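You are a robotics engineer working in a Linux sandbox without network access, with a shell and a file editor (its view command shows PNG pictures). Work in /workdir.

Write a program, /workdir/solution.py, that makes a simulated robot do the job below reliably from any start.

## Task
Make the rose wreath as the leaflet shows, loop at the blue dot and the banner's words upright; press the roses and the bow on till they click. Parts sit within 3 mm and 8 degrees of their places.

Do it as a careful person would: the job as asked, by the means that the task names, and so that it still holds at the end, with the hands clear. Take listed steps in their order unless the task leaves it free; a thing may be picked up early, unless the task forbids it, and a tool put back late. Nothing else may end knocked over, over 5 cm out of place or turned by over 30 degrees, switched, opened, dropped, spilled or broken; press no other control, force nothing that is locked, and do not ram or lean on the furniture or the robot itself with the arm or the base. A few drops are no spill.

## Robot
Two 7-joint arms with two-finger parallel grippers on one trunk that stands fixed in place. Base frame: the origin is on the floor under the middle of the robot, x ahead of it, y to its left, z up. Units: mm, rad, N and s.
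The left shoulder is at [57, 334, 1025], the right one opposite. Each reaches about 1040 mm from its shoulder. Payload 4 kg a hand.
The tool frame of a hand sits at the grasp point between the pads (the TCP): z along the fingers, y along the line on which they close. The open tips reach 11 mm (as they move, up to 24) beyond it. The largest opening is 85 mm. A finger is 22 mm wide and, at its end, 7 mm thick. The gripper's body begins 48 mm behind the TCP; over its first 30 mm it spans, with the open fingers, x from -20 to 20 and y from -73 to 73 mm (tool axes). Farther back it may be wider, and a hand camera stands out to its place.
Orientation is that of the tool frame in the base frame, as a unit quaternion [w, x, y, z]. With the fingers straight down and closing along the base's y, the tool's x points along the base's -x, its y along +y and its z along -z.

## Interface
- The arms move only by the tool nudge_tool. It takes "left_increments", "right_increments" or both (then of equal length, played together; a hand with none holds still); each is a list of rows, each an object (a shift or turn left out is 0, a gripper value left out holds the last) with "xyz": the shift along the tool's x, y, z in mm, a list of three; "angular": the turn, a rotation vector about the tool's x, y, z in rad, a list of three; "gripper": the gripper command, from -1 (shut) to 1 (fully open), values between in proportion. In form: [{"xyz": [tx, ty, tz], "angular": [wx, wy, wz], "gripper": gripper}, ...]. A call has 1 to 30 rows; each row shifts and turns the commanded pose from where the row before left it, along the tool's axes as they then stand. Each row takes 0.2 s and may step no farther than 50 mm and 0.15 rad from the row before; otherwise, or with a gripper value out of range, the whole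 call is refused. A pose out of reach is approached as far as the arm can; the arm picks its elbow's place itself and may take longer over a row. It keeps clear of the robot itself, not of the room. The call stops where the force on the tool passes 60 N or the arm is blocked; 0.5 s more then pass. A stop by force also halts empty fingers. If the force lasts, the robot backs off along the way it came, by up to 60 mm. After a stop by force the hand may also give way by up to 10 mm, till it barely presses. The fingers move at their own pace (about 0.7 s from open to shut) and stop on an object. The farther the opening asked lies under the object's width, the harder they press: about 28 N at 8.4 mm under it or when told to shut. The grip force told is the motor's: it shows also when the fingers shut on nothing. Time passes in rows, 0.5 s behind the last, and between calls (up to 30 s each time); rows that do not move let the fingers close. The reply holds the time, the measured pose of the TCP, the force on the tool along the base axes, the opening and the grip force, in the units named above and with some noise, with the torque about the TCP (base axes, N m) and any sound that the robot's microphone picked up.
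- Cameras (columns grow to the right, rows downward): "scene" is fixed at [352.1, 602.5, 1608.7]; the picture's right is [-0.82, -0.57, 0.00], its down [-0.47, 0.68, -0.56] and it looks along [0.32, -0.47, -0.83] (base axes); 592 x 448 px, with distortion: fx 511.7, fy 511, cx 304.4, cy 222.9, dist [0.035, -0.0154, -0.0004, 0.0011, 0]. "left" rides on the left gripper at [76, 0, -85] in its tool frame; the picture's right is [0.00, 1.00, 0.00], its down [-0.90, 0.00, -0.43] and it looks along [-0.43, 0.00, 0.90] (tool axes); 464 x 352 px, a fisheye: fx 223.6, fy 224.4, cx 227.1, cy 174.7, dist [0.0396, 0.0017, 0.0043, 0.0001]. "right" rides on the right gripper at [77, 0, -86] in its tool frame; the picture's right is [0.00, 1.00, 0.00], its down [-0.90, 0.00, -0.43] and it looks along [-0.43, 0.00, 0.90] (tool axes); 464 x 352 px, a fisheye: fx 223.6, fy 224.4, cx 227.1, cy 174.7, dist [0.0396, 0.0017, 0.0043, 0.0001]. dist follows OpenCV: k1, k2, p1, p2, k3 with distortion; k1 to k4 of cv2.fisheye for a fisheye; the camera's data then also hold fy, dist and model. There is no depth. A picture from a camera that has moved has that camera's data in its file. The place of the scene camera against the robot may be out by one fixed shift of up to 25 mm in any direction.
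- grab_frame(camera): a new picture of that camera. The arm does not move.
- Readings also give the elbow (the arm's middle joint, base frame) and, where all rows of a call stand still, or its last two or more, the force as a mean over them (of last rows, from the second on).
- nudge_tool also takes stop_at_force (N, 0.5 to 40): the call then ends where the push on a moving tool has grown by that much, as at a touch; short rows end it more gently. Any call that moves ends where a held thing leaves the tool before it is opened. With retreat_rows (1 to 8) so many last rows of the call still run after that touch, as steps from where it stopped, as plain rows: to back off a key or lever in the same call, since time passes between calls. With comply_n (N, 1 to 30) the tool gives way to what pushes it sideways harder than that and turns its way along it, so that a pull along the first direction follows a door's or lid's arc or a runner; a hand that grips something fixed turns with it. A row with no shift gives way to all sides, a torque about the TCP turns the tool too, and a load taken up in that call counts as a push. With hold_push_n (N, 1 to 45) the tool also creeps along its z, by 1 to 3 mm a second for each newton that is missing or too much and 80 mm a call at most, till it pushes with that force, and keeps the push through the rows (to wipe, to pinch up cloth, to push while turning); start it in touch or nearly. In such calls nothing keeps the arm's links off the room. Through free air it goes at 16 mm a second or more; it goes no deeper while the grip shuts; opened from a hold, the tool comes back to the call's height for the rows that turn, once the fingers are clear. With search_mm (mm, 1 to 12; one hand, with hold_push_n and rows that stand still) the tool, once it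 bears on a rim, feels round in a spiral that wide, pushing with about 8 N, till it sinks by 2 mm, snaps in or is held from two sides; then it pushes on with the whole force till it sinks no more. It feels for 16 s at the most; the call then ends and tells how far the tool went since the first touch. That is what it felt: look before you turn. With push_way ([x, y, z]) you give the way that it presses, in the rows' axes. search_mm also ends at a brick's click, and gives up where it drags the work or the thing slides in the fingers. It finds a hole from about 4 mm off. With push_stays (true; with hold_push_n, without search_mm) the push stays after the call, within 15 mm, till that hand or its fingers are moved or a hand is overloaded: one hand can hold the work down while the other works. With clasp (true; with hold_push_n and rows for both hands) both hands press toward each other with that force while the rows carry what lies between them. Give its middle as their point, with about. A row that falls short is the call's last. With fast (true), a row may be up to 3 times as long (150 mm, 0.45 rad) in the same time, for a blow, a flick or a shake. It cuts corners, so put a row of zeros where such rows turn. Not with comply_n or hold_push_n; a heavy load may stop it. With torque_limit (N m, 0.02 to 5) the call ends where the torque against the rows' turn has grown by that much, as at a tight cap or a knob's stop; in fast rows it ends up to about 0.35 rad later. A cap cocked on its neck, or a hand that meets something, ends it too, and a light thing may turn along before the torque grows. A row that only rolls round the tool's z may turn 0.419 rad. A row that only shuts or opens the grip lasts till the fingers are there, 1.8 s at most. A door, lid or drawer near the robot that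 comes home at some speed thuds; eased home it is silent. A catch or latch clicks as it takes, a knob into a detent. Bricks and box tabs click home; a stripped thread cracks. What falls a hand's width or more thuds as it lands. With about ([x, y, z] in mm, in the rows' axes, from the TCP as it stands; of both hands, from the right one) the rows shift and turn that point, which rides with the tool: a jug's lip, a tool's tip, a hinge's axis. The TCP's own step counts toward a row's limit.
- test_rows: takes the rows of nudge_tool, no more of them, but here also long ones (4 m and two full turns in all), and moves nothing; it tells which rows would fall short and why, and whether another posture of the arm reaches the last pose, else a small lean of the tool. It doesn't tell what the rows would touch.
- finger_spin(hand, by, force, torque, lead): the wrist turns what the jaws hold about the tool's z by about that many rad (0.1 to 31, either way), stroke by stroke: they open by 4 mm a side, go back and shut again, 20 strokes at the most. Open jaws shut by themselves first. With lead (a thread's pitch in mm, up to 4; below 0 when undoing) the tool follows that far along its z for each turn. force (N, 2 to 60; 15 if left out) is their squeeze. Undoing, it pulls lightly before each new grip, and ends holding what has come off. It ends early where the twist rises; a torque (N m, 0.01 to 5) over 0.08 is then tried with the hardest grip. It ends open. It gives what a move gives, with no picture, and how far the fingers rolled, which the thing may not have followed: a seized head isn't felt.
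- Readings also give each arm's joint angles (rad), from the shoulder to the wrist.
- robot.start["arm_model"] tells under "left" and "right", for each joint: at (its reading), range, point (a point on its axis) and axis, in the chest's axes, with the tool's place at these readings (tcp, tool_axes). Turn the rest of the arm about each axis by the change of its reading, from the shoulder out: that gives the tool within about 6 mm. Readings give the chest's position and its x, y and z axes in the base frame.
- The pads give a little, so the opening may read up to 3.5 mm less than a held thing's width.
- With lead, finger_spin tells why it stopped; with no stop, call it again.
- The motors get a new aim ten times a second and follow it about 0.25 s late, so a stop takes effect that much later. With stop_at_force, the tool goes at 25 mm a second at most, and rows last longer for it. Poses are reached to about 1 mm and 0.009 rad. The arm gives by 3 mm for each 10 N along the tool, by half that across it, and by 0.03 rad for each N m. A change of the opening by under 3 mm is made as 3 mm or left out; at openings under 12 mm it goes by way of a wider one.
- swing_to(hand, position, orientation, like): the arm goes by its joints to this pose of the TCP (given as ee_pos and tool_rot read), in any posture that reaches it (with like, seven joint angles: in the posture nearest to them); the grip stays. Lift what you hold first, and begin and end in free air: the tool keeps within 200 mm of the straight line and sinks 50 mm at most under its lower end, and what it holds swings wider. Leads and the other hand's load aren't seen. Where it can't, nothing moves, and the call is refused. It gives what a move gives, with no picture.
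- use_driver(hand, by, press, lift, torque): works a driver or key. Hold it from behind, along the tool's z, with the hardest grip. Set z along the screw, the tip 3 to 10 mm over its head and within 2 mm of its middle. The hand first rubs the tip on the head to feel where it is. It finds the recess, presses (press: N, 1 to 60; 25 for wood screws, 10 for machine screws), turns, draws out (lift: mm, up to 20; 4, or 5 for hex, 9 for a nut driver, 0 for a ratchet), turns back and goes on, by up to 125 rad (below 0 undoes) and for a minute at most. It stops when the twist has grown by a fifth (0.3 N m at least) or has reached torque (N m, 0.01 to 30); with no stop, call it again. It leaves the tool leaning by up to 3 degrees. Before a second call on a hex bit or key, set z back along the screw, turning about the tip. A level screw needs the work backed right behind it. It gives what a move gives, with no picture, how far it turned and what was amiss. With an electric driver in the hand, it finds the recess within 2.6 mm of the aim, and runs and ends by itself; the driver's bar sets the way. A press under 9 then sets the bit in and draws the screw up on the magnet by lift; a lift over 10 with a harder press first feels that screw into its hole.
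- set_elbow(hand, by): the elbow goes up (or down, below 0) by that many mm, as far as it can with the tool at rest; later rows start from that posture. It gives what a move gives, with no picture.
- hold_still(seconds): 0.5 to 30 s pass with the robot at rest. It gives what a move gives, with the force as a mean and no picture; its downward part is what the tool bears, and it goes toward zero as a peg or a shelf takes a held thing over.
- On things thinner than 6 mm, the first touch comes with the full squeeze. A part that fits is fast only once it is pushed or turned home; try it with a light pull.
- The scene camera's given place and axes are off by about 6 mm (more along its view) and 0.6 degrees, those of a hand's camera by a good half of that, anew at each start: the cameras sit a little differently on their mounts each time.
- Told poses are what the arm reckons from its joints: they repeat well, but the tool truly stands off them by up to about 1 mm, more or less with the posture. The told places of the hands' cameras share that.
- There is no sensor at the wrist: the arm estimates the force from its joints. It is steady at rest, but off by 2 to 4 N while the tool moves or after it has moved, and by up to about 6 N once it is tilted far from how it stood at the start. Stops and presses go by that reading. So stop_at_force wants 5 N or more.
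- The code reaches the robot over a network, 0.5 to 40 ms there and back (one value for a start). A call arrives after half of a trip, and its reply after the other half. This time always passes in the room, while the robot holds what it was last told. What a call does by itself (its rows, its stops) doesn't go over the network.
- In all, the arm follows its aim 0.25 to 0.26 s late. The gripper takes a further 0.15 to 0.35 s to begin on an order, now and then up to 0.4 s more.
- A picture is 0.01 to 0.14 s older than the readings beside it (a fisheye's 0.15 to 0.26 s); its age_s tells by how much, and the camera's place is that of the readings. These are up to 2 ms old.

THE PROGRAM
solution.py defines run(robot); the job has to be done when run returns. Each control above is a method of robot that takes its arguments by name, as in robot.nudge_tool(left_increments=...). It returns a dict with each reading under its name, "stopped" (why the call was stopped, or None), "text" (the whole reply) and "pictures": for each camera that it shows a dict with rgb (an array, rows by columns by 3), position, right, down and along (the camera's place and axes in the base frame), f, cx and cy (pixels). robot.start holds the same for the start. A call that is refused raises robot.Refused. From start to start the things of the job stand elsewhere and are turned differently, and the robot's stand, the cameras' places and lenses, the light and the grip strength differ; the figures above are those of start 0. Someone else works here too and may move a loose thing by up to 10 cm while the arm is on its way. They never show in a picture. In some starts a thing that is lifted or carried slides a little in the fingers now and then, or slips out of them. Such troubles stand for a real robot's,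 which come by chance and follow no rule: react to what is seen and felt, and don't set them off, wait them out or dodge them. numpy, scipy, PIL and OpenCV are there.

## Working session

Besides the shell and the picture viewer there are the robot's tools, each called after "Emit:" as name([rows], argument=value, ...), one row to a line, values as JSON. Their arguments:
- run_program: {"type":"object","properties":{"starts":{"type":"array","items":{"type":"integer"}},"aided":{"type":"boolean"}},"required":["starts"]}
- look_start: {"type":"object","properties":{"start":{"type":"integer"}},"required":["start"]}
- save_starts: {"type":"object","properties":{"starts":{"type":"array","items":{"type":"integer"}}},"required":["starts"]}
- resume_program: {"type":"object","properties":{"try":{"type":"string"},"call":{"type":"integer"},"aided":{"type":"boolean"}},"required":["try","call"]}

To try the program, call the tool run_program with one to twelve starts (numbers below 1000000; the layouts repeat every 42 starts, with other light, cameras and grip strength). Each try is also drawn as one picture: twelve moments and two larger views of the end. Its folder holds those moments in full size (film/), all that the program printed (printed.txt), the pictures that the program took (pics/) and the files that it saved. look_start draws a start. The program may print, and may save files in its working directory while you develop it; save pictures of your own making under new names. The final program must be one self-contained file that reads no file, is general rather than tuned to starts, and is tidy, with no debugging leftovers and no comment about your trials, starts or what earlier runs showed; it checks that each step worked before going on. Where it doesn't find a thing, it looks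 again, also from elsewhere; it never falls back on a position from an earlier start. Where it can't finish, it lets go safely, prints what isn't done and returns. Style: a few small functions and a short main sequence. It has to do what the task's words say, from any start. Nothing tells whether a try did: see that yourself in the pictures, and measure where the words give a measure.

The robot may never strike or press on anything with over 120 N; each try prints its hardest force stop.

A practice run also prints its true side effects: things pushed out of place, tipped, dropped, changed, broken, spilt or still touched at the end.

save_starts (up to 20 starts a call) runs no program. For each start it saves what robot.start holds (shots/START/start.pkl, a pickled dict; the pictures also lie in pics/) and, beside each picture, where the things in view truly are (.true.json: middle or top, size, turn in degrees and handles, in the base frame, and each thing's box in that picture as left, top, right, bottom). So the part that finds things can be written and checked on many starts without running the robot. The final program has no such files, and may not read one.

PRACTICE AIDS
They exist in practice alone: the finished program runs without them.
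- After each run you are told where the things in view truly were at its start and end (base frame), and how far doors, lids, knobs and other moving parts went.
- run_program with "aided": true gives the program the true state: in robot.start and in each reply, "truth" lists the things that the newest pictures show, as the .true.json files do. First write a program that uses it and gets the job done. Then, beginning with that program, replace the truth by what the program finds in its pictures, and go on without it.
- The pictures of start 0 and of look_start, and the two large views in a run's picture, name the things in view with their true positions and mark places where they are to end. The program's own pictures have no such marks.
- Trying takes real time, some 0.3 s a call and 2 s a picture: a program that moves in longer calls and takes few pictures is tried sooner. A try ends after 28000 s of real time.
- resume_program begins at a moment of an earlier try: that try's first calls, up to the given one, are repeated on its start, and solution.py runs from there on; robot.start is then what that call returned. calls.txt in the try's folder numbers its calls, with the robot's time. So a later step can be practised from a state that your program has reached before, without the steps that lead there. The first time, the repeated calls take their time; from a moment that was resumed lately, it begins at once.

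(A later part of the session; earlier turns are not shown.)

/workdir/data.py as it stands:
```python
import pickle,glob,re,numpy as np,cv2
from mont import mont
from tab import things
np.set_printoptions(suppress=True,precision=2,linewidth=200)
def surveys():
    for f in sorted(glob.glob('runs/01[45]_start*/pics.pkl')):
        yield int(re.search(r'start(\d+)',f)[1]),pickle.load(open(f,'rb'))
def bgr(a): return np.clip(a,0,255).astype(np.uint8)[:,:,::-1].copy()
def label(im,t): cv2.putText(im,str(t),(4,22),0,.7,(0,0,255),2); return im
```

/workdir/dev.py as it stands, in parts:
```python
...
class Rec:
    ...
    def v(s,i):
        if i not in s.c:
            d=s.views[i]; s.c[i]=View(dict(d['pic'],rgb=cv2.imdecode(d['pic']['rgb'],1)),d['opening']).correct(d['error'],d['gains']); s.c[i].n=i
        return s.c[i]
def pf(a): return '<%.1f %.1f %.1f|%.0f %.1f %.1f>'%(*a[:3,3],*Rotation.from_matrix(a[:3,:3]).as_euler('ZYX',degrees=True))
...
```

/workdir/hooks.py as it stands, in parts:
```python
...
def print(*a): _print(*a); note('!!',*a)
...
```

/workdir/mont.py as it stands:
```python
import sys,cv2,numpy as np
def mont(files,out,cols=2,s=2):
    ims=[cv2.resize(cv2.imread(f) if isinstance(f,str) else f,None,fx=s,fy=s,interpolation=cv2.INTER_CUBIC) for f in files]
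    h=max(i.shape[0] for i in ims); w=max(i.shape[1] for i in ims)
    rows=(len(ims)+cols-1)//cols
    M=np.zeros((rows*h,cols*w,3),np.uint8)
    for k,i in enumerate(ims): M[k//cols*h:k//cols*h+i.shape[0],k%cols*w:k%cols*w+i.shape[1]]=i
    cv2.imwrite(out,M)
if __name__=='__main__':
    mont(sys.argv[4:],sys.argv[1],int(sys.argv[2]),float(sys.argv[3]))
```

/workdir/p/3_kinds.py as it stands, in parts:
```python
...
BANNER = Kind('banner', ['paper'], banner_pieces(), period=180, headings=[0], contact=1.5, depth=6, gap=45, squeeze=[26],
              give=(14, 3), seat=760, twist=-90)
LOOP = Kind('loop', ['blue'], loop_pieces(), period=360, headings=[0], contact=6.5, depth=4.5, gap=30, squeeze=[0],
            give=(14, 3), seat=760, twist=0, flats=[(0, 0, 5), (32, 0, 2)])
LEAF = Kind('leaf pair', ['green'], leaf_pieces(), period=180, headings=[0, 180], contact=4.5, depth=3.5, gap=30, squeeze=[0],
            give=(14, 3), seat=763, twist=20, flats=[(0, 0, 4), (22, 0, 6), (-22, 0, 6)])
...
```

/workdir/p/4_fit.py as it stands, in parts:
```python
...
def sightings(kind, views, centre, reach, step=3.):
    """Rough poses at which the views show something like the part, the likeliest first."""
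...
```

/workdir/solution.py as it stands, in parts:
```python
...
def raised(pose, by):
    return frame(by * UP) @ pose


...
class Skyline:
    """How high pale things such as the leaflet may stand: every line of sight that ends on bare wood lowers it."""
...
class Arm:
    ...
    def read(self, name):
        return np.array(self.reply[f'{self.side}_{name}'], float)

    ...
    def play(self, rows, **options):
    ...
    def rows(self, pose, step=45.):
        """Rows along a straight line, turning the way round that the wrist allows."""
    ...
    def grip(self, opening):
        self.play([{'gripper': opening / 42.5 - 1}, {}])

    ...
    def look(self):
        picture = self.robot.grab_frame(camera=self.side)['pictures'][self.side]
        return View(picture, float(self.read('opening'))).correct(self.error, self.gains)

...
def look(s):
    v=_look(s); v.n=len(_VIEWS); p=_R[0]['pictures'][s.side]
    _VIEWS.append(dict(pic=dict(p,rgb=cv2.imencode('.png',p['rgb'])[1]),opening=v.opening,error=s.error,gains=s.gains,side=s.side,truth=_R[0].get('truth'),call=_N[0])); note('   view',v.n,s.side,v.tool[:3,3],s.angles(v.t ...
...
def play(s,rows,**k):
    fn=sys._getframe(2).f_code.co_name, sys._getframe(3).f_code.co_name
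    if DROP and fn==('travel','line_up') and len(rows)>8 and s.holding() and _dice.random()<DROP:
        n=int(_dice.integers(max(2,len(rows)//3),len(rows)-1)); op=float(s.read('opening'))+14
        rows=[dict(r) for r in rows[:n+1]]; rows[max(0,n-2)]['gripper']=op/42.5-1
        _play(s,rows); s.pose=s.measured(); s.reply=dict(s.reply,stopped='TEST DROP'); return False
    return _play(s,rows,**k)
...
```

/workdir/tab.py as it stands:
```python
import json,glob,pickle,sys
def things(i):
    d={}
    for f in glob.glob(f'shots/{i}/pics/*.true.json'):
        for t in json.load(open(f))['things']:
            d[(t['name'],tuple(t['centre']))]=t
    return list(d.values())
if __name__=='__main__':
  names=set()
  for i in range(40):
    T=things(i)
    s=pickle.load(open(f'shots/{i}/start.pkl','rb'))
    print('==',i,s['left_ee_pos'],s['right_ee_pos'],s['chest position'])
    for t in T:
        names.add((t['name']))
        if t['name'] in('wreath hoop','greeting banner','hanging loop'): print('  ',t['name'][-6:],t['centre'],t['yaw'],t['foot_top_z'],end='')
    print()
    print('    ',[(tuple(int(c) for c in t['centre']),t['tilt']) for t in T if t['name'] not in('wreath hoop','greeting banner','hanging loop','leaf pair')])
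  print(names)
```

```bash
cd /workdir && grep -v "view\|hoop \[" runs/026_start89/log.txt | sed -n '/===== leaf pair 7/,$p' | head -60; cat dev.py vf.py vv.py
```

```text
c371 ===== leaf pair 7 t 541.80
c374 first <482.9 205.2 762.8|89.9 0.6 -0.2> 0.06
c374 plan leaf pair <482.9 205.2 762.8|89.9 0.6 -0.2> 0.06 False 21.38 [89.9 -5.0 0.0]
c376 plan leaf pair <482.8 205.2 762.8|89.8 0.0 0.0> 0.07 False 21.26 [89.8 -5.0 0.0]
c379 gripped 16.10 41.80
c380 set down <582.0 238.9 757.0|89.9 0.9 -0.1> [90.0 -6.0 0.0]
c387 first <582.5 238.6 758.3|90.4 1.6 -0.5> 0.06
c393 tries (0.067, 0) (0.067, 1) (0.068, 0) (0.068, 1) (0.085, 179) (0.087, 179) (0.088, 179) (0.09, 178)
c393 plan leaf pair <582.3 239.1 755.2|-89.6 0.1 -0.7> 0.07 True 0.70 [90.4 -5.0 -0.0]
c395 plan leaf pair <582.4 239.0 756.0|-89.6 -0.0 0.0> 0.07 True 0.64 [90.4 -5.0 -0.0]
c400 gripped 16.10 41.80
c403 in hand <0.6 -0.4 -0.3|0.1 0.5 -0.0> 0.05
c403 peg [-0.2 -0.5 0.0] 0.19 [0.3 -0.4 15.5]
c406 probe 0 [0.0 0.0 0.0] -0.89 [-1.0 2.6 0.5] 41.70
c407 seated -0.19 [-1.5 2.3 -0.5]
c408 in hand <0.3 0.3 -0.1|-0.5 -0.9 0.1> 0.09
c408 on peg <-0.1 0.4 0.0|-0.5 -0.9 0.1>
c411 check <-0.5 1.0 0.0|-0.4 -0.0 0.0> 0.09
c411 ===== leaf pair 8 t 597.60
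c414 first <483.1 297.4 762.4|89.9 0.5 -0.1> 0.06
c414 plan leaf pair <483.1 297.4 762.4|89.9 0.5 -0.1> 0.06 False 10.20 [89.9 -55.0 0.1]
c416 plan leaf pair <482.9 297.0 763.6|90.1 0.0 0.0> 0.07 False 11.34 [91.7 -54.9 -3.6]
c421 gripped 22.30 41.70
c422 set down <582.0 239.1 763.7|76.0 -1.0 -0.5> [77.0 -53.3 9.5]
c429 first <582.5 239.3 759.1|78.7 1.5 0.1> 0.06
c435 tries (0.072, 0) (0.072, 1) (0.073, 0) (0.073, 1) (0.085, 179) (0.086, 179) (0.088, 179) (0.089, 179)
c435 plan leaf pair <582.2 240.1 754.7|78.9 -0.2 1.6> 0.07 True 1.03 [78.9 -4.9 1.0]
c437 poor <582.3 240.1 755.9|79.1 0.0 0.0> 0.94
c440 first <591.9 161.8 761.8|62.5 -0.2 1.2> 0.08
c446 tries (0.086, 1) (0.086, 2) (0.087, 0) (0.087, 1) (0.088, 0) (0.088, 1) (0.089, 0) (0.09, 0)
c446 plan leaf pair <597.2 159.3 755.3|-117.4 -0.1 1.1> 0.09 True 1.02 [62.6 -4.4 2.3]
c448 plan leaf pair <597.1 159.3 756.0|-117.6 -0.0 0.0> 0.12 True 0.97 [62.4 -4.4 2.3]
c450    event stopped in row 6 (left hand): the force on the tool changed by as much as was asked; the commanded pose now lies on the row's line, as far along as the tool got None 
c450 !! Peg 8: the fingers met something beside the leaf pair.
c456 check <-1.0 0.6 -0.0|0.1 -0.2 -0.1> 0.94
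c459 first <597.5 158.9 757.9|62.3 1.4 -0.2> 0.06
c465 tries (0.061, 2) (0.062, 0) (0.062, 2) (0.063, 0) (0.063, 1) (0.064, 0) (0.065, 1) (0.075, 175)
c465 plan leaf pair <597.6 159.1 755.2|-118.1 0.3 2.5> 0.06 True 1.27 [61.9 -4.4 2.4]
c467 plan leaf pair <597.3 159.1 756.0|-118.1 -0.0 0.0> 0.07 True 1.02 [61.9 -4.4 2.4]
c469    event stopped in row 6 (left hand): the force on the tool changed by as much as was asked; the commanded pose now lies on the row's line, as far along as the tool got None 
c469 !! Peg 8: the fingers met something beside the leaf pair.
c475 check <-1.1 0.5 -0.0|0.2 -0.2 -0.1> 0.94
c478 first <597.6 158.9 757.3|62.3 0.9 -0.2> 0.06
c484 tries (0.066, 0) (0.066, 1) (0.066, 2) (0.067, 0) (0.068, 2) (0.077, 176) (0.079, 178) (0.08, 178)
c484 plan leaf pair <597.4 159.2 754.4|-117.8 -0.2 1.9> 0.07 True 1.97 [242.2 4.4 -2.3]
c486 plan leaf pair <597.4 159.3 755.9|-117.8 0.0 0.0> 0.08 True 0.98 [242.2 4.4 -2.3]
c490    event stopped in row 6 (left hand): the force on the tool changed by as much as was asked; the commanded pose now lies on the row's line, as far along as the tool got None 
c490 !! Peg 8: the fingers met something beside the leaf pair.
c496 check <-1.5 -0.2 -0.0|-0.5 -0.4 -0.3> 0.94
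c499 first <598.2 159.4 757.5|62.2 -0.3 -0.3> 0.06
c505 tries (0.055, 1) (0.056, 0) (0.056, 2) (0.057, 0) (0.057, 1) (0.062, 3) (0.067, 175) (0.067, 176)
c505 plan leaf pair <597.3 159.4 754.8|-117.8 0.0 -1.9> 0.06 True 1.49 [242.2 4.4 -2.3]
c507 plan leaf pair <597.6 159.5 755.9|-117.7 0.0 0.0> 0.07 True 0.98 [242.3 4.4 -2.3]
c509    event stopped in row 7 (left hand): the force on the tool changed by as much as was asked; the commanded pose now lies on the row's line, as far along as the tool got None 
c509 !! Peg 8: the fingers met something beside the leaf pair.
c515 check <-1.5 0.0 -0.0|0.2 0.0 0.1> 0.94
c518 first <597.7 159.4 757.5|62.3 0.5 -0.2> 0.06
c524 tries (0.055, 3) (0.056, 0) (0.057, 0) (0.061, 2) (0.068, 174) (0.069, 176) (0.069, 177) (0.07, 178)
c524 plan leaf pair <597.1 159.5 755.1|-117.7 -0.3 -3.5> 0.05 True 2.79 [242.3 8.9 -4.7]
c526 plan leaf pair <597.6 159.4 756.0|-117.8 0.0 0.0> 0.06 True 0.91 [242.2 4.4 -2.3]
import glob
for f in sorted(glob.glob('/workdir/p/[1-8]_*.py')): exec(compile(open(f).read()+'\n',f,'exec'))
from data import *
def hoop_gain(V,H):
    pts=np.r_[H[:2],760]+np.array([80,105.])[:,None,None]*unit(np.arange(0,360,6.))
    c=np.concatenate([v.sample(v.raw,pts)[v.sample(v.open,pts)>.9] for v in V]); l=np.median(np.log((c+1)/(c[:,1:2]+1)),0)
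    return np.exp([.17,0,-.41]-l)
def show(p,pose,s=3):
    v=p.view; h,w=p.seen.shape[:2]; im=cv2.resize(bgr(v.rgb[p.low[1]:p.low[1]+h,p.low[0]:p.low[0]+w]*(.6+.4*p.weight[...,:1])),None,fx=s,fy=s,interpolation=cv2.INTER_CUBIC)
    d=p.drawn(pose); m=np.zeros((h,w,3),np.float32); m[...,:min(3,d.shape[2])]=p.seen[...,:3]*255
    m=cv2.resize(m.astype(np.uint8),None,fx=s,fy=s,interpolation=cv2.INTER_CUBIC)
    for c in range(d.shape[2]):
        cs,_=cv2.findContours(np.uint8(cv2.resize(d[...,c],None,fx=s,fy=s,interpolation=cv2.INTER_CUBIC)>.5),cv2.RETR_LIST,cv2.CHAIN_APPROX_NONE)
        cv2.drawContours(im,cs,-1,(255,0,255),1); cv2.drawContours(m,cs,-1,(0,0,255),1)
    return im,m
def tile(ims,out,cols,size=200):
    A=[]
    for i in ims:
        f=size/max(i.shape[:2]); A.append(cv2.resize(i,None,fx=f,fy=f,interpolation=cv2.INTER_AREA))
    mont(A,out,cols,1)
def survey_views(s,P,n,pre):
    x=pickle.load(open('cal.pkl','rb'))[s,n][0]; g=hoop_gain([View(P[f'{n}h{i}'],85).mount(x[:6]) for i in range(10)],x[6:8])
    return [View(P[k],85).correct(x[:6],g) for k in P if k.startswith(pre)],np.r_[x[6:8],760]
KINDS={k.name:k for k in [BANNER,LOOP,LEAF,BOW]+ROSES}
class Rec:
    def __init__(s,run):
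        s.dir=sorted(glob.glob(f'/workdir/runs/{run}*'))[-1] if '_' not in run else '/workdir/runs/'+run
        d=pickle.load(open(s.dir+'/rec.pkl','rb')); s.__dict__.update(d); s.c={}
    def v(s,i):
        if i not in s.c:
            d=s.views[i]; s.c[i]=View(dict(d['pic'],rgb=cv2.imdecode(d['pic']['rgb'],1)),d['opening']).correct(d['error'],d['gains']); s.c[i].n=i
        return s.c[i]
def pf(a): return '<%.1f %.1f %.1f|%.0f %.1f %.1f>'%(*a[:3,3],*Rotation.from_matrix(a[:3,:3]).as_euler('ZYX',degrees=True))
def note(*a): print(*a,end=' ')
# vf.py run call0 call1 : show the last fit made at each call in range
from dev import *
import sys
R=Rec(sys.argv[1]); a,b=int(sys.argv[2]),int(sys.argv[3]); last={}
for f in R.fits:
    if a<=f[6]<=b and (f[0] not in('<listcomp>','identify') or f[6] not in last or f[5][1]<last[f[6]][5][1]): last[f[6]]=f
A=[]
for c,f in last.items():
    v=R.v(f[2][-1]); im,m=show(Patch(v,KINDS[f[1]],f[5][0]),f[5][0]); A+=[label(im,'c%d v%d %.2f'%(c,v.n,f[5][1])),m]
tile(A,'v/a.png',8)
# vv.py run:view ... : whole pictures
from dev import *
import sys
A=[];RR={}
for a in sys.argv[1:]:
    r,i=a.split(':'); R=RR.setdefault(r,None) or Rec(r); RR[r]=R
    for j in i.split(','): A.append(label(bgr(R.v(int(j)).rgb),r[9:]+' v'+j))
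mont(A,'v/a.png',3,1)
```

```bash
cd /workdir && grep -v "hoop \[" runs/026_start90/log.txt | sed -n '/===== leaf pair 4/,/===== leaf pair 5/p' | cut -c1-220 | head -90
```

```text
c252 ===== leaf pair 4 t 368.40
c255    view 65 left [548.7 481.0 865.3] [142.4 0.0 0.1]
c255 first <585.1 452.9 762.6|78.4 0.2 0.0> 0.06
c255 plan leaf pair <585.1 452.9 762.6|78.4 0.2 0.0> 0.06 False 12.18 [78.4 -53.9 11.1]
c257    view 66 left [594.9 496.8 798.6] [78.3 -53.8 11.2]
c257 plan leaf pair <585.0 452.6 763.6|78.4 0.0 -0.0> 0.06 False 13.05 [80.0 -54.5 7.6]
c260 gripped 22.30 44.70
c261 set down <609.1 405.0 763.3|75.8 -0.8 -0.8> [77.0 -53.3 9.5]
c268    view 67 left [618.9 449.2 857.9] [78.4 -0.2 0.1]
c268 first <608.6 405.5 758.2|76.6 1.5 -0.1> 0.06
c270    view 68 left [696.0 420.2 825.3] [78.4 0.0 0.0]
c272    view 69 left [534.9 453.2 825.4] [78.4 -0.0 0.0]
c274    view 70 left [630.4 510.3 825.1] [78.4 -0.0 0.0]
c274 tries (0.067, 0) (0.068, 0) (0.068, 1) (0.083, 179) (0.084, 179) (0.085, 179) (0.089, 178) (0.09, 178)
c274 plan leaf pair <608.4 406.3 755.0|76.6 0.1 -0.4> 0.07 True 9.19 [76.6 -0.7 -2.9]
c276    view 71 left [606.0 406.2 814.6] [76.7 -0.7 -3.0]
c276 plan leaf pair <608.3 406.2 756.0|76.6 0.0 0.0> 0.07 True 9.50 [76.6 -0.7 -2.9]
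c281 gripped 16.00 44.70
c284    view 72 left [457.5 96.9 825.6] [182.6 3.0 0.3]
c284 in hand <-0.8 -1.3 0.1|10.4 5.4 1.1> 0.11
c284 peg [-0.8 0.2 0.0] 0.30 [0.8 -0.4 15.4]
c289 probe 0 [0.0 0.0 0.0] -0.40 [1.4 -0.3 0.0] 45.00
c290 seated -0.30 [-0.7 -0.3 0.0]
c291    view 73 left [526.9 96.2 790.0] [172.0 4.1 5.3]
c291 in hand <0.1 0.9 0.1|3.5 -1.1 0.1> 0.12
c291 on peg <-0.1 0.1 0.5|3.4 -1.4 -0.0>
c295    view 74 left [527.5 95.2 826.2] [168.8 4.1 5.0]
c295 check <7.6 -11.1 -0.0|-11.0 0.1 -0.1> 0.80
c295 !! Peg 4: the leaf pair does not sit right.
c299    view 75 left [585.0 76.2 960.2] [168.6 -0.1 0.1]
c300    event None thud, thud, thud 
c301    view 76 left [530.9 77.0 931.7] [168.6 -0.0 -0.2]
c303    view 77 left [451.2 112.2 857.8] [168.6 -0.0 -0.1]
c303 check <1.2 -0.2 -0.0|-0.7 0.1 -0.1> 0.94
c306    view 78 left [482.8 104.6 851.6] [168.6 -0.0 -0.1]
c306 poor <527.3 95.5 750.0|0.0 0.0 0.0> inf
c309    view 79 left [537.0 368.9 866.3] [168.6 -0.0 -0.1]
c309 first <580.9 360.0 762.5|128.6 0.3 -0.1> 0.06
c311    view 80 left [566.1 447.1 828.6] [168.6 -0.0 -0.1]
c313    view 81 left [533.6 285.8 829.6] [168.6 0.0 0.1]
c315    view 82 left [476.8 381.5 829.6] [168.5 0.0 0.1]
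c315 tries (0.084, 0) (0.084, 1) (0.085, 0) (0.087, 0) (0.088, 1) (0.089, 1) (0.09, 2) (0.119, 178)
c315 plan leaf pair <580.9 359.9 763.0|-51.4 0.1 -0.7> 0.08 False 18.53 [128.6 -7.8 -6.2]
c317    view 83 left [575.9 366.4 820.3] [128.8 -7.6 -6.2]
c317 plan leaf pair <581.0 359.9 763.1|-51.5 -0.0 -0.0> 0.08 False 17.97 [128.5 -11.7 -9.3]
c321 gripped 16.00 44.90
c322 set down <608.9 405.1 757.9|-45.3 1.3 -0.1> [135.0 -9.9 -9.9]
c329    view 84 left [577.0 437.3 858.2] [135.1 -0.0 0.3]
c329 first <609.5 405.8 758.4|135.2 1.7 -0.2> 0.06
c331    view 85 left [645.3 487.0 824.8] [135.1 -0.1 0.3]
c333    view 86 left [529.1 370.1 825.3] [135.1 -0.1 0.3]
c335    view 87 left [533.9 481.6 825.2] [135.1 0.0 -0.2]
c335 tries (0.067, 0) (0.067, 1) (0.068, 0) (0.068, 1) (0.068, 2) (0.085, 179) (0.086, 179) (0.088, 179)
c335 plan leaf pair <609.2 406.3 754.8|-44.9 0.2 1.0> 0.07 True 10.02 [135.1 4.3 -4.2]
c337    view 88 left [605.4 402.0 815.6] [135.2 4.1 -4.2]
c337 plan leaf pair <609.3 406.1 755.9|-44.9 0.0 0.0> 0.08 True 9.89 [135.4 0.7 -7.8]
c342 gripped 16.00 44.80
c345    view 89 left [437.7 99.7 827.2] [189.1 6.7 -3.8]
c345 in hand <0.4 -0.6 0.2|0.3 0.3 0.2> 0.04
c345 peg [-1.5 0.5 0.0] 0.30 [0.6 -0.3 15.5]
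c350 probe 0 [0.0 0.0 0.0] -0.50 [1.2 -1.7 0.3] 44.60
c351 seated -0.30 [1.0 -1.7 1.2]
c352    view 90 left [496.0 101.9 791.9] [188.6 5.7 -4.4]
c352 in hand <-0.3 0.1 -0.0|0.0 1.1 -0.1> 0.10
c352 on peg <0.2 -0.6 0.4|179.6 1.1 -0.4>
c355    view 91 left [494.5 101.0 828.3] [188.6 5.9 -4.9]
c355 check <0.1 -0.8 0.0|-0.7 -0.4 -0.0> 0.12
c355 ===== leaf pair 5 t 514.30
```

```bash
cd /workdir && grep -v "view\|hoop \[" runs/026_start113/log.txt | sed -n '/===== bow/,$p' | cut -c1-320 | head -70;  grep -v "view\|hoop \[" runs/026_start84/log.txt | sed -n '/===== yellow rose 8/,/===== red/p' | cut -c1-220
```

```text
c812 ===== bow 0 t 1166.30
c815 first <835.5 -512.0 752.2|87.7 1.4 -16.0> 0.60
c816 !! Peg 0: the right arm did not get to [ 779. -565.  835.].
c817    event stopped in row 4 (right hand): the held thing left the tool; the commanded pose is now the measured one None 
c822 check <0.3 1.3 1.5|0.6 -0.1 0.6> 0.94
c822 peg [0.2 0.2 0.0] 0.56 [-1.9 2.7 9.4]
c834 first <835.2 -509.2 754.4|88.7 -1.9 -15.5> 0.62
c835    event stopped in row 4 (right hand): the force on the tool passed its limit at 60 N (the readings are from after the stop); the commanded pose is now the measured one None 
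c835 !! Peg 0: the right arm was stopped: stopped in row 4 (right hand): the force on the tool passed its limit at 60 N (the readings are from after the stop); the commanded pose is now the measured one.
c841 check <0.3 2.3 1.5|1.0 0.1 0.6> 0.94
c841 peg [0.2 0.2 0.0] 0.57 [-1.9 2.8 9.4]
c844 first <836.3 -515.0 749.4|89.3 0.3 -11.9> 0.64
c851 tries (0.138, 175) (0.141, 176) (0.142, 175) (0.143, 175) (0.143, 176) (0.144, 175) (0.144, 176) (0.148, 176)
c851 plan bow <837.8 -516.0 775.8|-89.5 -0.3 175.9> 0.14 False 60.22 [-81.5 -43.8 -13.8]
c854 first <488.6 -710.2 738.9|-93.2 4.8 -0.6> 0.66
c860 tries (0.743, 67) (0.756, 68) (0.809, 96) (0.841, 96) (0.846, 101) (0.848, 89) (0.865, 91) (0.874, 87)
c860 poor <497.3 -701.2 733.7|9.3 -66.6 -19.1> 0.74
c872 first <835.9 -510.1 752.1|88.0 -1.9 -16.1> 0.61
c879 tries (0.144, 175) (0.145, 176) (0.146, 175) (0.147, 176) (0.149, 175) (0.621, 29) (0.622, 30) (0.625, 29)
c879 plan bow <837.5 -516.2 776.3|-89.3 0.7 176.0> 0.14 False 47.21 [-84.3 -28.3 -12.4]
c881 plan bow <837.5 -516.1 776.5|-89.3 0.8 176.0> 0.16 False 46.54 [-84.3 -28.1 -12.4]
c888 gripped 16.80 13.50
c889 set down <552.9 -449.8 782.5|112.1 69.8 42.4> [-130.2 62.4 -36.8]
c891    event stopped in row 11 (right hand): the force on the tool changed by as much as was asked; the commanded pose now lies on the row's line, as far along as the tool got None 
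c896 first <539.7 -469.6 756.8|68.8 0.1 0.3> 0.03
c902 tries (0.048, 0) (0.049, 0) (0.05, 0) (0.052, 1) (0.076, 4) (0.929, 156)
c902 plan bow <540.2 -469.6 757.3|69.0 0.2 0.0> 0.05 True 2.71 [-291.0 1.8 4.7]
c904 plan bow <540.2 -469.7 756.1|69.3 0.0 -0.1> 0.07 True 0.41 [-290.7 0.0 0.0]
c911 gripped 16.80 10.80
c914 in hand <0.7 -0.1 0.7|-0.3 -1.3 0.4> 0.05
c914 peg [0.5 -0.2 0.0] 0.52 [-0.1 0.3 9.4]
c918 probe 0 [0.0 0.0 0.0] 0.02 [0.6 -0.5 1.1] 11.60
c919 seated 0.52 [0.7 -0.5 1.9]
c920 in hand <0.7 -0.1 0.3|-0.1 -1.2 0.2> 0.07
c920 on peg <0.4 -0.8 2.5|-0.3 -1.4 0.1>
c923 check <-0.4 -0.6 1.5|1.2 -0.5 -0.2> 0.06
c923 peg [8.2 -3.5 0.0] 0.13 [0.5 4.5 9.4]
c926    event None snap 
c926 press 7 0.50 [-3.6 0.1 11.7] True
c929 end t 1381.70
c626 ===== yellow rose 8 t 897.20
c629 first <833.9 -238.0 753.1|16.9 -0.2 1.5> 0.04
c629 plan yellow rose <833.9 -238.0 753.1|16.9 -0.2 1.5> 0.04 True 2.27 [-28.1 -9.4 -17.6]
c631 plan yellow rose <832.5 -238.0 756.0|16.8 0.0 0.0> 0.07 True 2.24 [-28.2 -9.4 -17.6]
c639 gripped 42.80 9.80
c642 drift 0.00 0.79
c642 peg [0.8 -0.2 0.0] 0.61 [-2.5 0.4 9.3]
c647 probe 0 [0.0 0.0 0.0] -0.20 [-0.2 -1.5 -0.3] 11.40
c648 seated 0.00 [-0.2 -1.4 -0.4]
c649 drift 0.00 0.82
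c649 on peg <-0.0 0.4 1.5|75.1 -0.2 0.1>
c652 check <-0.5 0.3 1.5|2.0 0.6 -0.6> 0.07
c652 peg [-3.0 1.8 0.0] 0.46 [-8.6 2.0 9.2]
c652 !! Peg 8: the yellow rose does not sit right.
c658 check <-0.5 -0.4 1.5|2.9 0.6 -0.3> 0.06
c658 peg [-6.0 1.8 0.0] 0.20 [-5.6 1.3 9.3]
c661 press 7 0.68 [-1.0 -1.4 8.6] False
c662 press 10 0.48 [-2.2 -2.0 12.1] False
c663    event None snap 
c663 press 13 -0.02 [-1.6 -2.1 14.6] True
c664 ===== red rose 4 t 944.80
```

```bash
cd /workdir && python vv.py 026_start90:71,72,73,74,75,76 && grep -n "^29[0-9]\|^30[0-1]" runs/026_start90/calls.txt | cut -c1-200
```

```text
290:290 428.9 s nudge_tool
291:291 428.9 s grab_frame
292:292 429.7 s nudge_tool
293:293 431.0 s nudge_tool
294:294 433.1 s nudge_tool
295:295 433.1 s grab_frame
296:296 434.5 s nudge_tool
297:297 436.2 s nudge_tool
298:298 438.0 s nudge_tool
299:299 438.0 s grab_frame
300:300 439.5 s nudge_tool
301:301 439.5 s grab_frame
```

View /workdir/v/a.png

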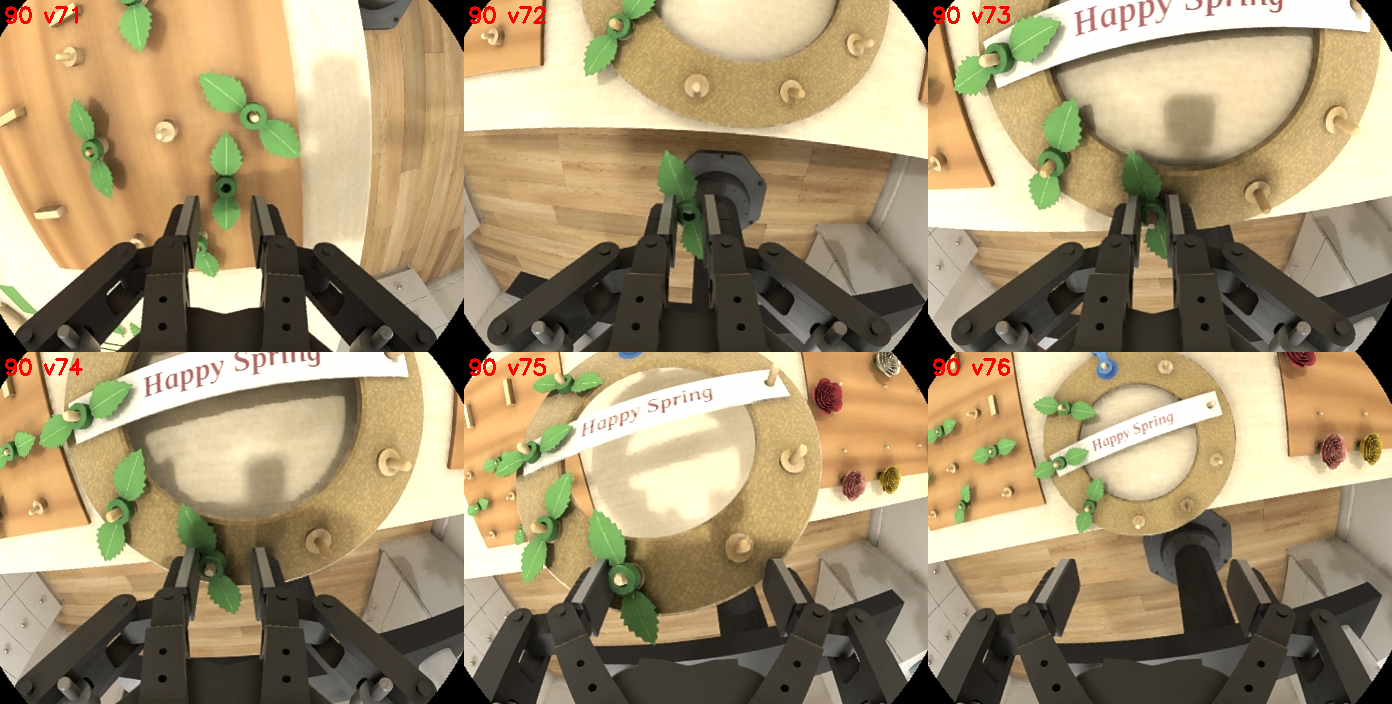

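```bash
cd /workdir && grep "view" runs/026_start89/log.txt | awk '$1>="c436" && $1<="c450"' ; grep "view" runs/026_start89/log.txt | sed -n '17,30p'; grep -n "=====" runs/026_start89/log.txt | head -3
```

```text
c44    view 18 left [599.5 279.5 921.5] [223.7 0.1 0.1]
c437    view 106 left [583.2 244.7 814.5] [79.0 -5.0 1.2]
c440    view 107 left [491.3 297.1 866.1] [79.0 0.0 0.2]
c442    view 108 left [679.3 177.2 828.7] [79.0 0.0 0.2]
c444    view 109 left [518.0 208.7 828.9] [78.9 0.0 -0.1]
c446    view 110 left [612.0 267.2 828.6] [78.9 0.1 -0.0]
c448    view 111 left [599.4 163.3 814.5] [62.3 -4.1 2.4]
c40    view 16 left [439.1 119.4 921.0] [223.7 0.1 0.1]
c42    view 17 left [599.6 120.0 921.5] [223.7 0.1 0.1]
c44    view 18 left [599.5 279.5 921.5] [223.7 0.1 0.1]
c46    view 19 left [439.5 279.9 921.1] [223.7 0.0 -0.0]
c49    view 20 left [603.0 172.5 863.3] [223.7 0.1 -0.0]
c51    view 21 left [635.8 206.3 819.0] [90.0 -0.0 0.0]
c58    view 22 left [554.2 -84.0 819.1] [93.3 -0.3 -0.2]
c80    view 23 left [552.9 -83.0 779.8] [93.6 -0.9 -0.3]
c83    view 24 left [553.5 -82.5 817.1] [93.6 -1.0 -0.3]
c86    view 25 left [537.2 183.3 868.8] [93.5 0.1 0.1]
c88    view 26 left [541.6 135.3 823.5] [90.3 0.0 0.1]
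c96    view 27 left [559.1 -78.1 825.0] [183.5 0.0 -0.1]
c101    view 28 left [628.7 -77.2 787.2] [182.8 0.0 -0.4]
c104    view 29 left [628.9 -76.9 824.1] [182.8 -0.0 -0.4]
21:c37 ===== banner 0 t 66.50
46:c83 ===== loop 0 t 127.90
64:c104 ===== leaf pair 1 t 156.70
```

```bash
cd /workdir && python vv.py 026_start89:17,18,106,107,108,111
```

```text
(no output)
```

View /workdir/v/a.png

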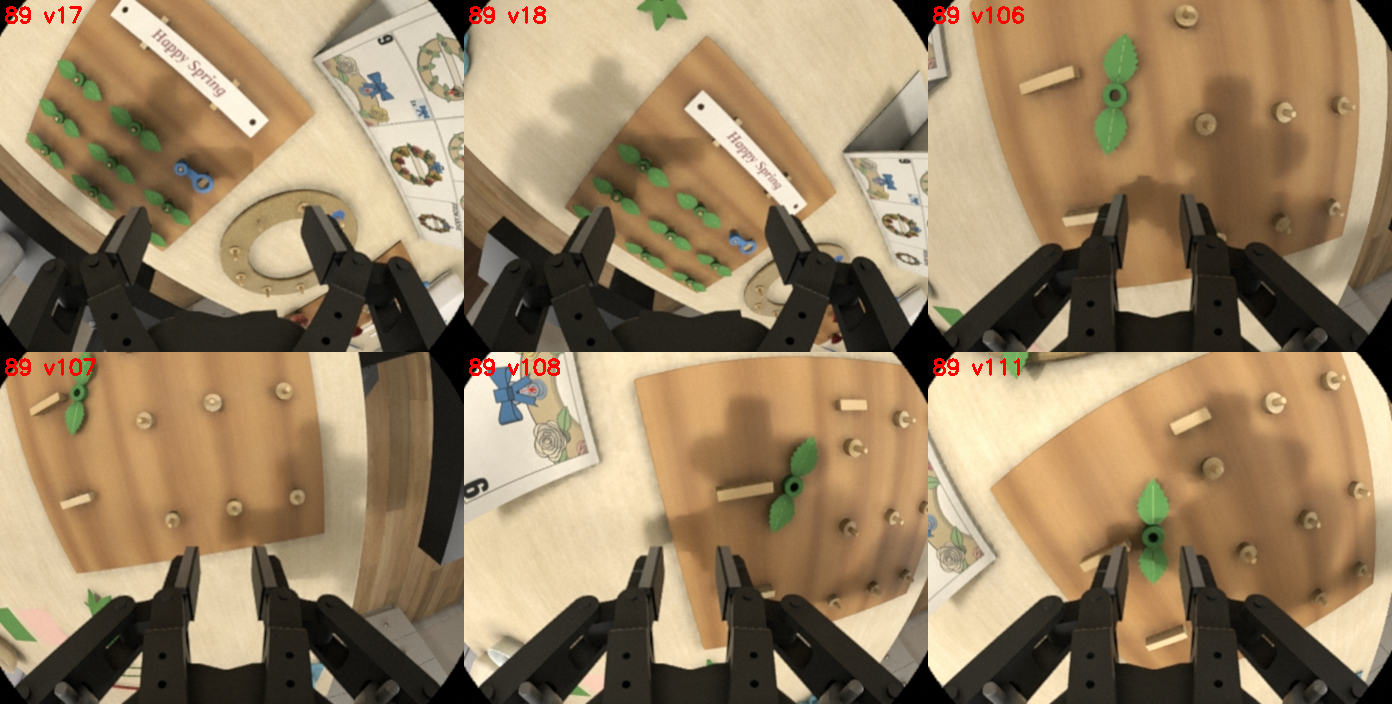

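```bash
cd /workdir && cat > t28.py <<'E'
from dev import *
R=Rec('026_start89')
V=[R.v(i) for i in (16,17,18,19)]
side=np.array([547,214,760.])
for k in (BANNER,LOOP,LEAF):
    print(k.name,[pf(p) for p in sightings(k,V,side-[0,100,0],420)])
E
python t28.py; grep -v "view\|hoop \[" runs/026_start89/log.txt | sed -n '/===== banner/,/===== leaf pair 2/p' | cut -c1-200
```

```text
banner ['<635.0 205.0 764.0|90 0.0 0.0>', '<146.0 -23.0 764.0|138 0.0 0.0>', '<194.0 -65.0 764.0|138 0.0 0.0>', '<278.0 -161.0 764.0|126 0.0 0.0>', '<746.0 -221.0 764.0|90 0.0 0.0>', '<158.0 49.0 764.0|12 0.0 0.0>', '<149.0 139.0 764.0|144 0.0 0.0>', '<746.0 -104.0 764.0|90 0.0 0.0>', '<803.0 -59.0 764.0|144 0.0 0.0>', '<827.0 -146.0 764.0|102 0.0 0.0>', '<833.0 -191.0 764.0|96 0.0 0.0>', '<842.0 -38.0 764.0|120 0.0 0.0>', '<806.0 13.0 764.0|36 0.0 0.0>', '<788.0 -242.0 764.0|120 0.0 0.0>', '<332.0 -149.0 764.0|90 0.0 0.0>', '<332.0 -239.0 764.0|90 0.0 0.0>', '<332.0 -236.0 764.0|90 0.0 0.0>', '<332.0 -233.0 764.0|90 0.0 0.0>', '<332.0 -230.0 764.0|90 0.0 0.0>', '<227.0 -14.0 764.0|90 0.0 0.0>', '<824.0 109.0 764.0|6 0.0 0.0>', '<791.0 106.0 764.0|6 0.0 0.0>', '<872.0 67.0 764.0|96 0.0 0.0>', '<230.0 64.0 764.0|90 0.0 0.0>', '<227.0 313.0 764.0|90 0.0 0.0>', '<869.0 25.0 764.0|90 0.0 0.0>', '<734.0 34.0 764.0|96 0.0 0.0>', '<305.0 88.0 764.0|66 0.0 0.0>', '<332.0 184.0 764.0|90 0.0 0.0>', '<230.0 226.0 764.0|90 0.0 0.0>', '<182.0 352.0 764.0|90 0.0 0.0>', '<338.0 151.0 764.0|60 0.0 0.0>', '<152.0 220.0 764.0|24 0.0 0.0>']
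loop ['<539.0 136.0 764.0|-84 0.0 0.0>', '<782.0 16.0 764.0|108 0.0 0.0>', '<776.0 49.0 764.0|-96 0.0 0.0>', '<542.0 100.0 764.0|84 0.0 0.0>', '<545.0 73.0 764.0|96 0.0 0.0>', '<620.0 -68.0 764.0|0 0.0 0.0>', '<623.0 -104.0 764.0|84 0.0 0.0>', '<815.0 -152.0 764.0|120 0.0 0.0>', '<824.0 -44.0 764.0|120 0.0 0.0>']
leaf pair ['<425.0 298.0 764.0|96 0.0 0.0>', '<542.0 298.0 764.0|96 0.0 0.0>', '<425.0 205.0 764.0|96 0.0 0.0>', '<425.0 115.0 764.0|84 0.0 0.0>', '<542.0 205.0 764.0|96 0.0 0.0>', '<482.0 205.0 764.0|84 0.0 0.0>', '<482.0 112.0 764.0|84 0.0 0.0>', '<482.0 298.0 764.0|96 0.0 0.0>', '<482.0 253.0 764.0|84 0.0 0.0>', '<482.0 160.0 764.0|84 0.0 0.0>', '<539.0 253.0 764.0|84 0.0 0.0>', '<425.0 253.0 764.0|84 0.0 0.0>', '<425.0 157.0 764.0|96 0.0 0.0>', '<674.0 406.0 764.0|120 0.0 0.0>', '<689.0 382.0 764.0|120 0.0 0.0>']
c37 ===== banner 0 t 66.50
c49 first <635.5 206.8 766.3|90.0 1.0 0.1> 0.02
c49 plan banner <635.5 206.8 766.3|-90.0 -1.0 -0.1> 0.02 True 0.92 [90.0 0.0 0.0]
c51 plan banner <635.2 205.2 766.5|-90.2 0.1 0.0> 0.04 True 0.00 [89.8 0.0 0.0]
c55 gripped 28.10 20.40
c58 in hand <1.3 -0.4 -0.0|0.1 0.8 -0.2> 0.06
c61 probe 0 [0.0 0.0 0.0] 1.75 [-2.9 2.0 3.0] 19.70
c66 probe 1 [0.1 -1.5 0.0] 2.70 [-1.5 1.7 4.4] 19.80
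c70 probe 2 [-1.2 -0.8 -0.0] 2.02 [-2.1 0.7 4.9] 19.50
c74 probe 3 [-1.3 0.7 -0.0] 1.77 [-1.2 1.9 4.0] 19.80
c78 probe 4 [-0.1 1.5 -0.0] 0.54 [-1.1 -0.1 2.2] 20.20
c79 seated -0.46 [-2.9 -0.2 -0.3]
c80 in hand <-0.2 0.0 0.2|-0.2 0.7 -0.0> 0.07
c80 on peg <0.2 -1.5 0.1|-0.1 0.6 0.0>
c83 check <-1.0 -0.7 -0.0|-0.2 -0.1 -0.1> 0.04
c83 ===== loop 0 t 127.90
c86 first <541.0 135.1 763.9|-89.7 0.3 0.0> 0.07
c86 plan loop <541.0 135.1 763.9|-89.7 0.3 0.0> 0.07 True 4.98 [90.3 0.0 0.0]
c88 plan loop <541.2 135.2 763.4|-90.0 -0.0 0.0> 0.07 True 6.60 [90.0 0.0 0.0]
c93 gripped 16.10 42.30
c96 in hand <0.6 -0.3 -0.3|0.6 0.5 0.1> 0.04
c96 peg [0.5 0.0 0.0] 1.67 [0.4 0.5 17.7]
c99 probe 0 [0.0 0.0 0.0] -0.08 [1.7 -0.1 1.1] 41.80
c100 seated -0.28 [-1.9 2.0 1.4]
c101 in hand <0.3 0.0 -0.4|-0.0 -1.7 -0.0> 0.05
c101 on peg <-0.1 0.3 -0.4|-0.2 -1.5 0.1>
c104 check <-0.2 0.4 -0.0|0.6 -0.0 -0.0> 0.05
c104 ===== leaf pair 1 t 156.70
c107 first <425.3 297.5 762.3|90.2 0.1 0.2> 0.07
c107 plan leaf pair <425.3 297.5 762.3|90.2 0.1 0.2> 0.07 False 17.37 [91.7 -54.9 -3.7]
c109 plan leaf pair <425.1 296.8 762.4|90.1 0.0 -0.0> 0.08 False 18.46 [91.7 -54.9 -3.7]
c113 gripped 22.30 42.40
c114 set down <582.0 239.1 763.3|91.1 -1.1 -0.6> [92.0 -53.9 -4.7]
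c121 first <581.2 240.3 759.2|92.3 2.5 0.1> 0.06
c127 tries (0.067, 1) (0.067, 2) (0.068, 0) (0.069, 0) (0.082, 179) (0.083, 178) (0.083, 179) (0.085, 179)
c127 plan leaf pair <581.4 240.9 755.2|92.1 0.3 -1.1> 0.07 True 0.08 [92.1 0.0 0.0]
c129 plan leaf pair <581.3 240.8 756.0|92.2 0.0 0.0> 0.07 True 0.01 [92.2 0.0 0.0]
c134 gripped 16.10 41.80
c137 in hand <-1.2 0.2 -0.6|-0.1 0.2 0.1> 0.06
c137 peg [0.0 0.0 0.0] 0.35 [-0.2 -0.9 15.4]
c140 probe 0 [0.0 0.0 0.0] -0.98 [-1.3 2.2 2.1] 42.10
c141 seated -0.98 [-1.4 2.4 1.5]
c142 in hand <-0.3 -0.1 0.0|-0.1 0.1 -0.1> 0.11
c142 on peg <0.2 -0.5 -0.9|-0.1 -0.0 -0.3>
c145 check <1.1 -0.4 0.0|0.2 0.1 0.0> 0.10
c145 ===== leaf pair 2 t 219.10
```

```bash
cd /workdir && cat p/*.py > solution.py && cat >> solution.py <<'E'

def note(*a): print(*a)
def run(robot):
    arm=Arm(robot,'left',Skyline()); k=[0]
    def snap(t):
        v=arm.look(); cv2.imwrite('s%02d.png'%k[0],v.raw[...,::-1]); k[0]+=1; print(t,arm.read('ee_pos'),arm.read('force'),arm.read('opening'),arm.read('grasp_force'))
    snap('start')
    arm.grip(30); snap('open30')
    arm.grip(44); snap('open44')
    arm.grip(0); snap('shut')
    arm.grip(30); snap('open30')
    arm.play(arm.rows(raised(arm.pose,10),3)+[{}]); snap('up10')
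E

```

```text
(no output)
```

Emit:
resume_program(try="026_start90", call=292)

```text
start 90: the program ran to its end; ended at 437 s after 11 calls; force stops 0; side effects: wreath leaves is still touched; picture: runs/027_start90/film.png
truly, at the start (base frame, mm): wreath hoop middle [696.0, 66.0, 765.0], turned -88.0 degrees; greeting banner middle [790.0, 350.0, 769.0], turned -93.0 degrees; hanging loop middle [692.0, 266.0, 769.0], turned 177.0 degrees; leaf pair middle [585.0, 452.0, 768.0], turned -93.0 degrees; leaf pair middle [580.0, 360.0, 768.0], turned -93.0 degrees; leaf pair middle [576.0, 268.0, 768.0], turned -93.0 degrees; leaf pair middle [643.0, 449.0, 768.0], turned -93.0 degrees; leaf pair middle [638.0, 357.0, 768.0], turned -93.0 degrees; leaf pair middle [634.0, 265.0, 768.0], turned -93.0 degrees; leaf pair middle [701.0, 446.0, 768.0], turned -93.0 degrees; leaf pair middle [696.0, 355.0, 768.0], turned -93.0 degrees; wreath rose middle [730.0, -236.0, 774.0], turned -94.0 degrees; wreath rose middle [553.0, -158.0, 774.0], turned -7.0 degrees; wreath rose middle [829.0, -256.0, 774.0], turned 110.0 degrees; wreath rose middle [604.0, -380.0, 774.0], turned -13.0 degrees; wreath rose middle [696.0, -402.0, 765.0], turned -124.0 degrees
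truly, at the end (base frame, mm): wreath hoop middle [614.0, 74.0, 771.0], turned -89.0 degrees; greeting banner middle [630.0, 75.0, 767.0], turned -89.0 degrees; hanging loop middle [726.0, 76.0, 766.0], turned -89.0 degrees; leaf pair middle [526.0, 105.0, 781.0], turned 9.0 degrees; leaf pair middle [581.0, 360.0, 768.0], turned -52.0 degrees; leaf pair middle [684.0, 134.0, 768.0], turned -119.0 degrees; leaf pair middle [643.0, 450.0, 768.0], turned -85.0 degrees; leaf pair middle [566.0, 153.0, 774.0], turned -39.0 degrees; leaf pair middle [634.0, 265.0, 768.0], turned -93.0 degrees; leaf pair middle [629.0, 166.0, 771.0], turned -84.0 degrees; leaf pair middle [696.0, 355.0, 768.0], turned -93.0 degrees; wreath rose middle [730.0, -236.0, 774.0], turned -94.0 degrees; wreath rose middle [553.0, -158.0, 774.0], turned -7.0 degrees; wreath rose middle [829.0, -256.0, 774.0], turned 110.0 degrees; wreath rose middle [604.0, -380.0, 774.0], turned -13.0 degrees; wreath rose middle [696.0, -402.0, 765.0], turned -124.0 degrees
[ WARN:0@155.793] global loadsave.cpp:1063 imwrite_ Unsupported depth image for selected encoder is fallbacked to CV_8U.
start [526.7  96.1 789.2] [-0.9 -1.2  0.2] 16.0 45.0
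open30 [526.5  96.  788.4] [-1.5 -1.  -0.9] 30.4 0.1
open44 [526.6  96.1 788.1] [-0.7 -1.2 -1. ] 44.5 0.0
shut [527.   96.4 789.4] [0.  0.  0.6] 16.7 45.0
open30 [526.   96.2 789.1] [-0.6  0.4 -1.1] 30.1 0.2
up10 [526.5  96.6 798.7] [ 2.5 -0.1 -2.2] 30.1 0.1
```

```bash
cd /workdir && python -c "
from data import *
import cv2
A=[cv2.resize(cv2.imread('runs/027_start90/s%02d.png'%i)[130:290,147:307],None,fx=2.8,fy=2.8,interpolation=cv2.INTER_CUBIC) for i in range(6)]
mont(A,'v/a.png',3,1)"
```

```text
(no output)
```

View /workdir/v/a.png

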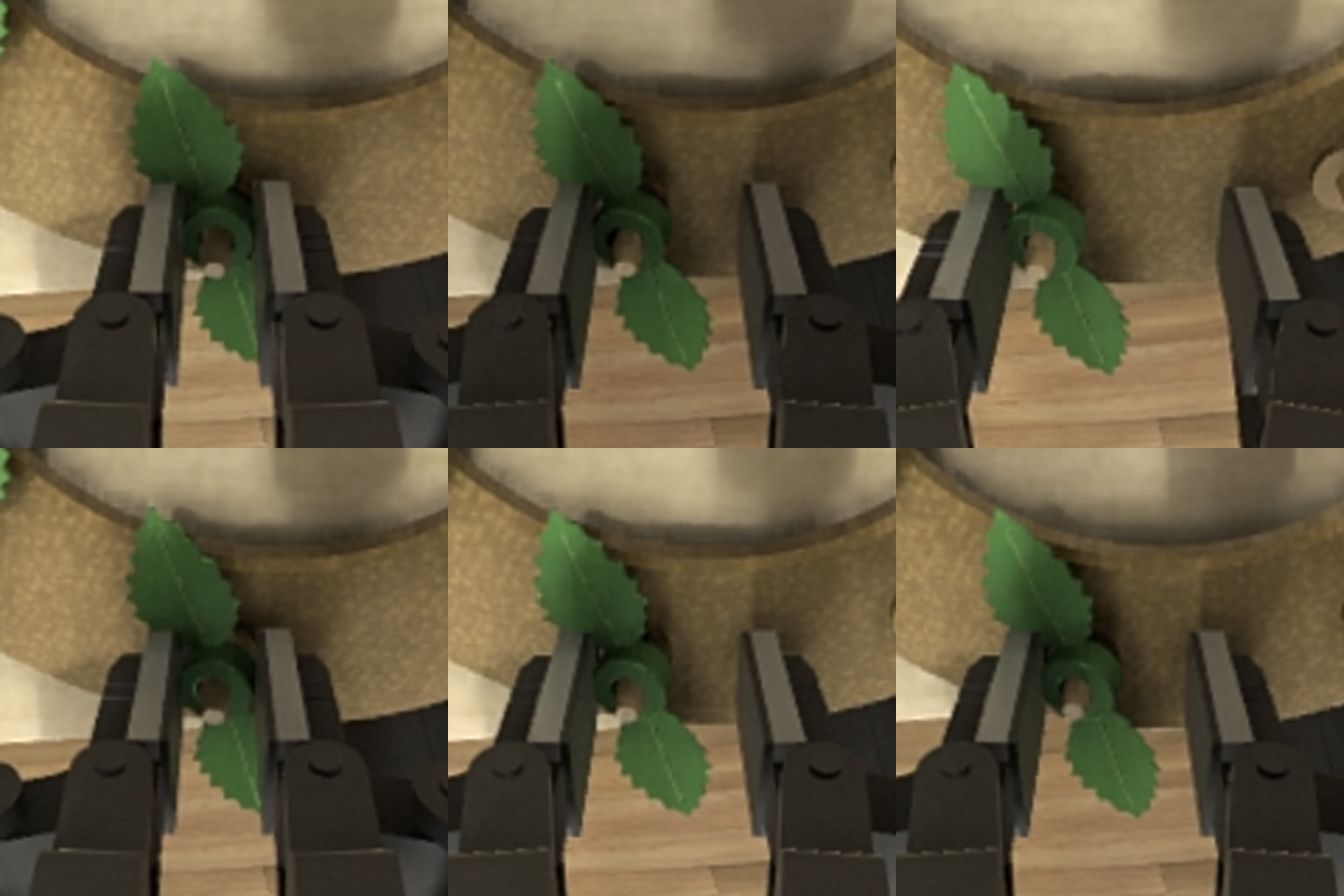

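```bash
cd /workdir && python - <<'E'
import re,glob
n=0
for f in sorted(glob.glob('runs/*/log.txt')):
    t=open(f).read()
    for blk in t.split('===== ')[1:]:
        if not blk.startswith(('leaf','loop','bow','banner')): continue
        n+=1
        for m in re.finditer(r'(c\d+) in hand <(\S+) (\S+) (\S+)\|(\S+) (\S+) (\S+)> (\S+)',blk):
            v=list(map(float,m.groups()[1:]))
            if abs(v[3])>4.5 or abs(v[4])>5 or abs(v[0])>2.5 or abs(v[2])>2: print(f[5:-8],blk[:12].strip(),m.group(0),blk.count('!!'))
print(n)
E
```

```text
024_start89 bow 0 t 746. c567 in hand <-3.5 0.4 0.5|-0.4 9.7 1.3> 0.09 0
024_start89 bow 0 t 746. c585 in hand <-1.7 -0.3 0.7|-0.1 5.4 0.2> 0.05 0
026_start113 leaf pair 1 c191 in hand <-1.2 -0.4 -0.4|6.5 0.7 0.5> 0.06 0
026_start84 bow 0 t 1021 c735 in hand <-2.8 0.2 -0.2|-1.6 7.9 0.9> 0.06 0
026_start90 leaf pair 2 c176 in hand <-1.3 1.1 -0.5|-10.1 6.0 -1.3> 0.11 0
026_start90 leaf pair 4 c284 in hand <-0.8 -1.3 0.1|10.4 5.4 1.1> 0.11 1
259
```

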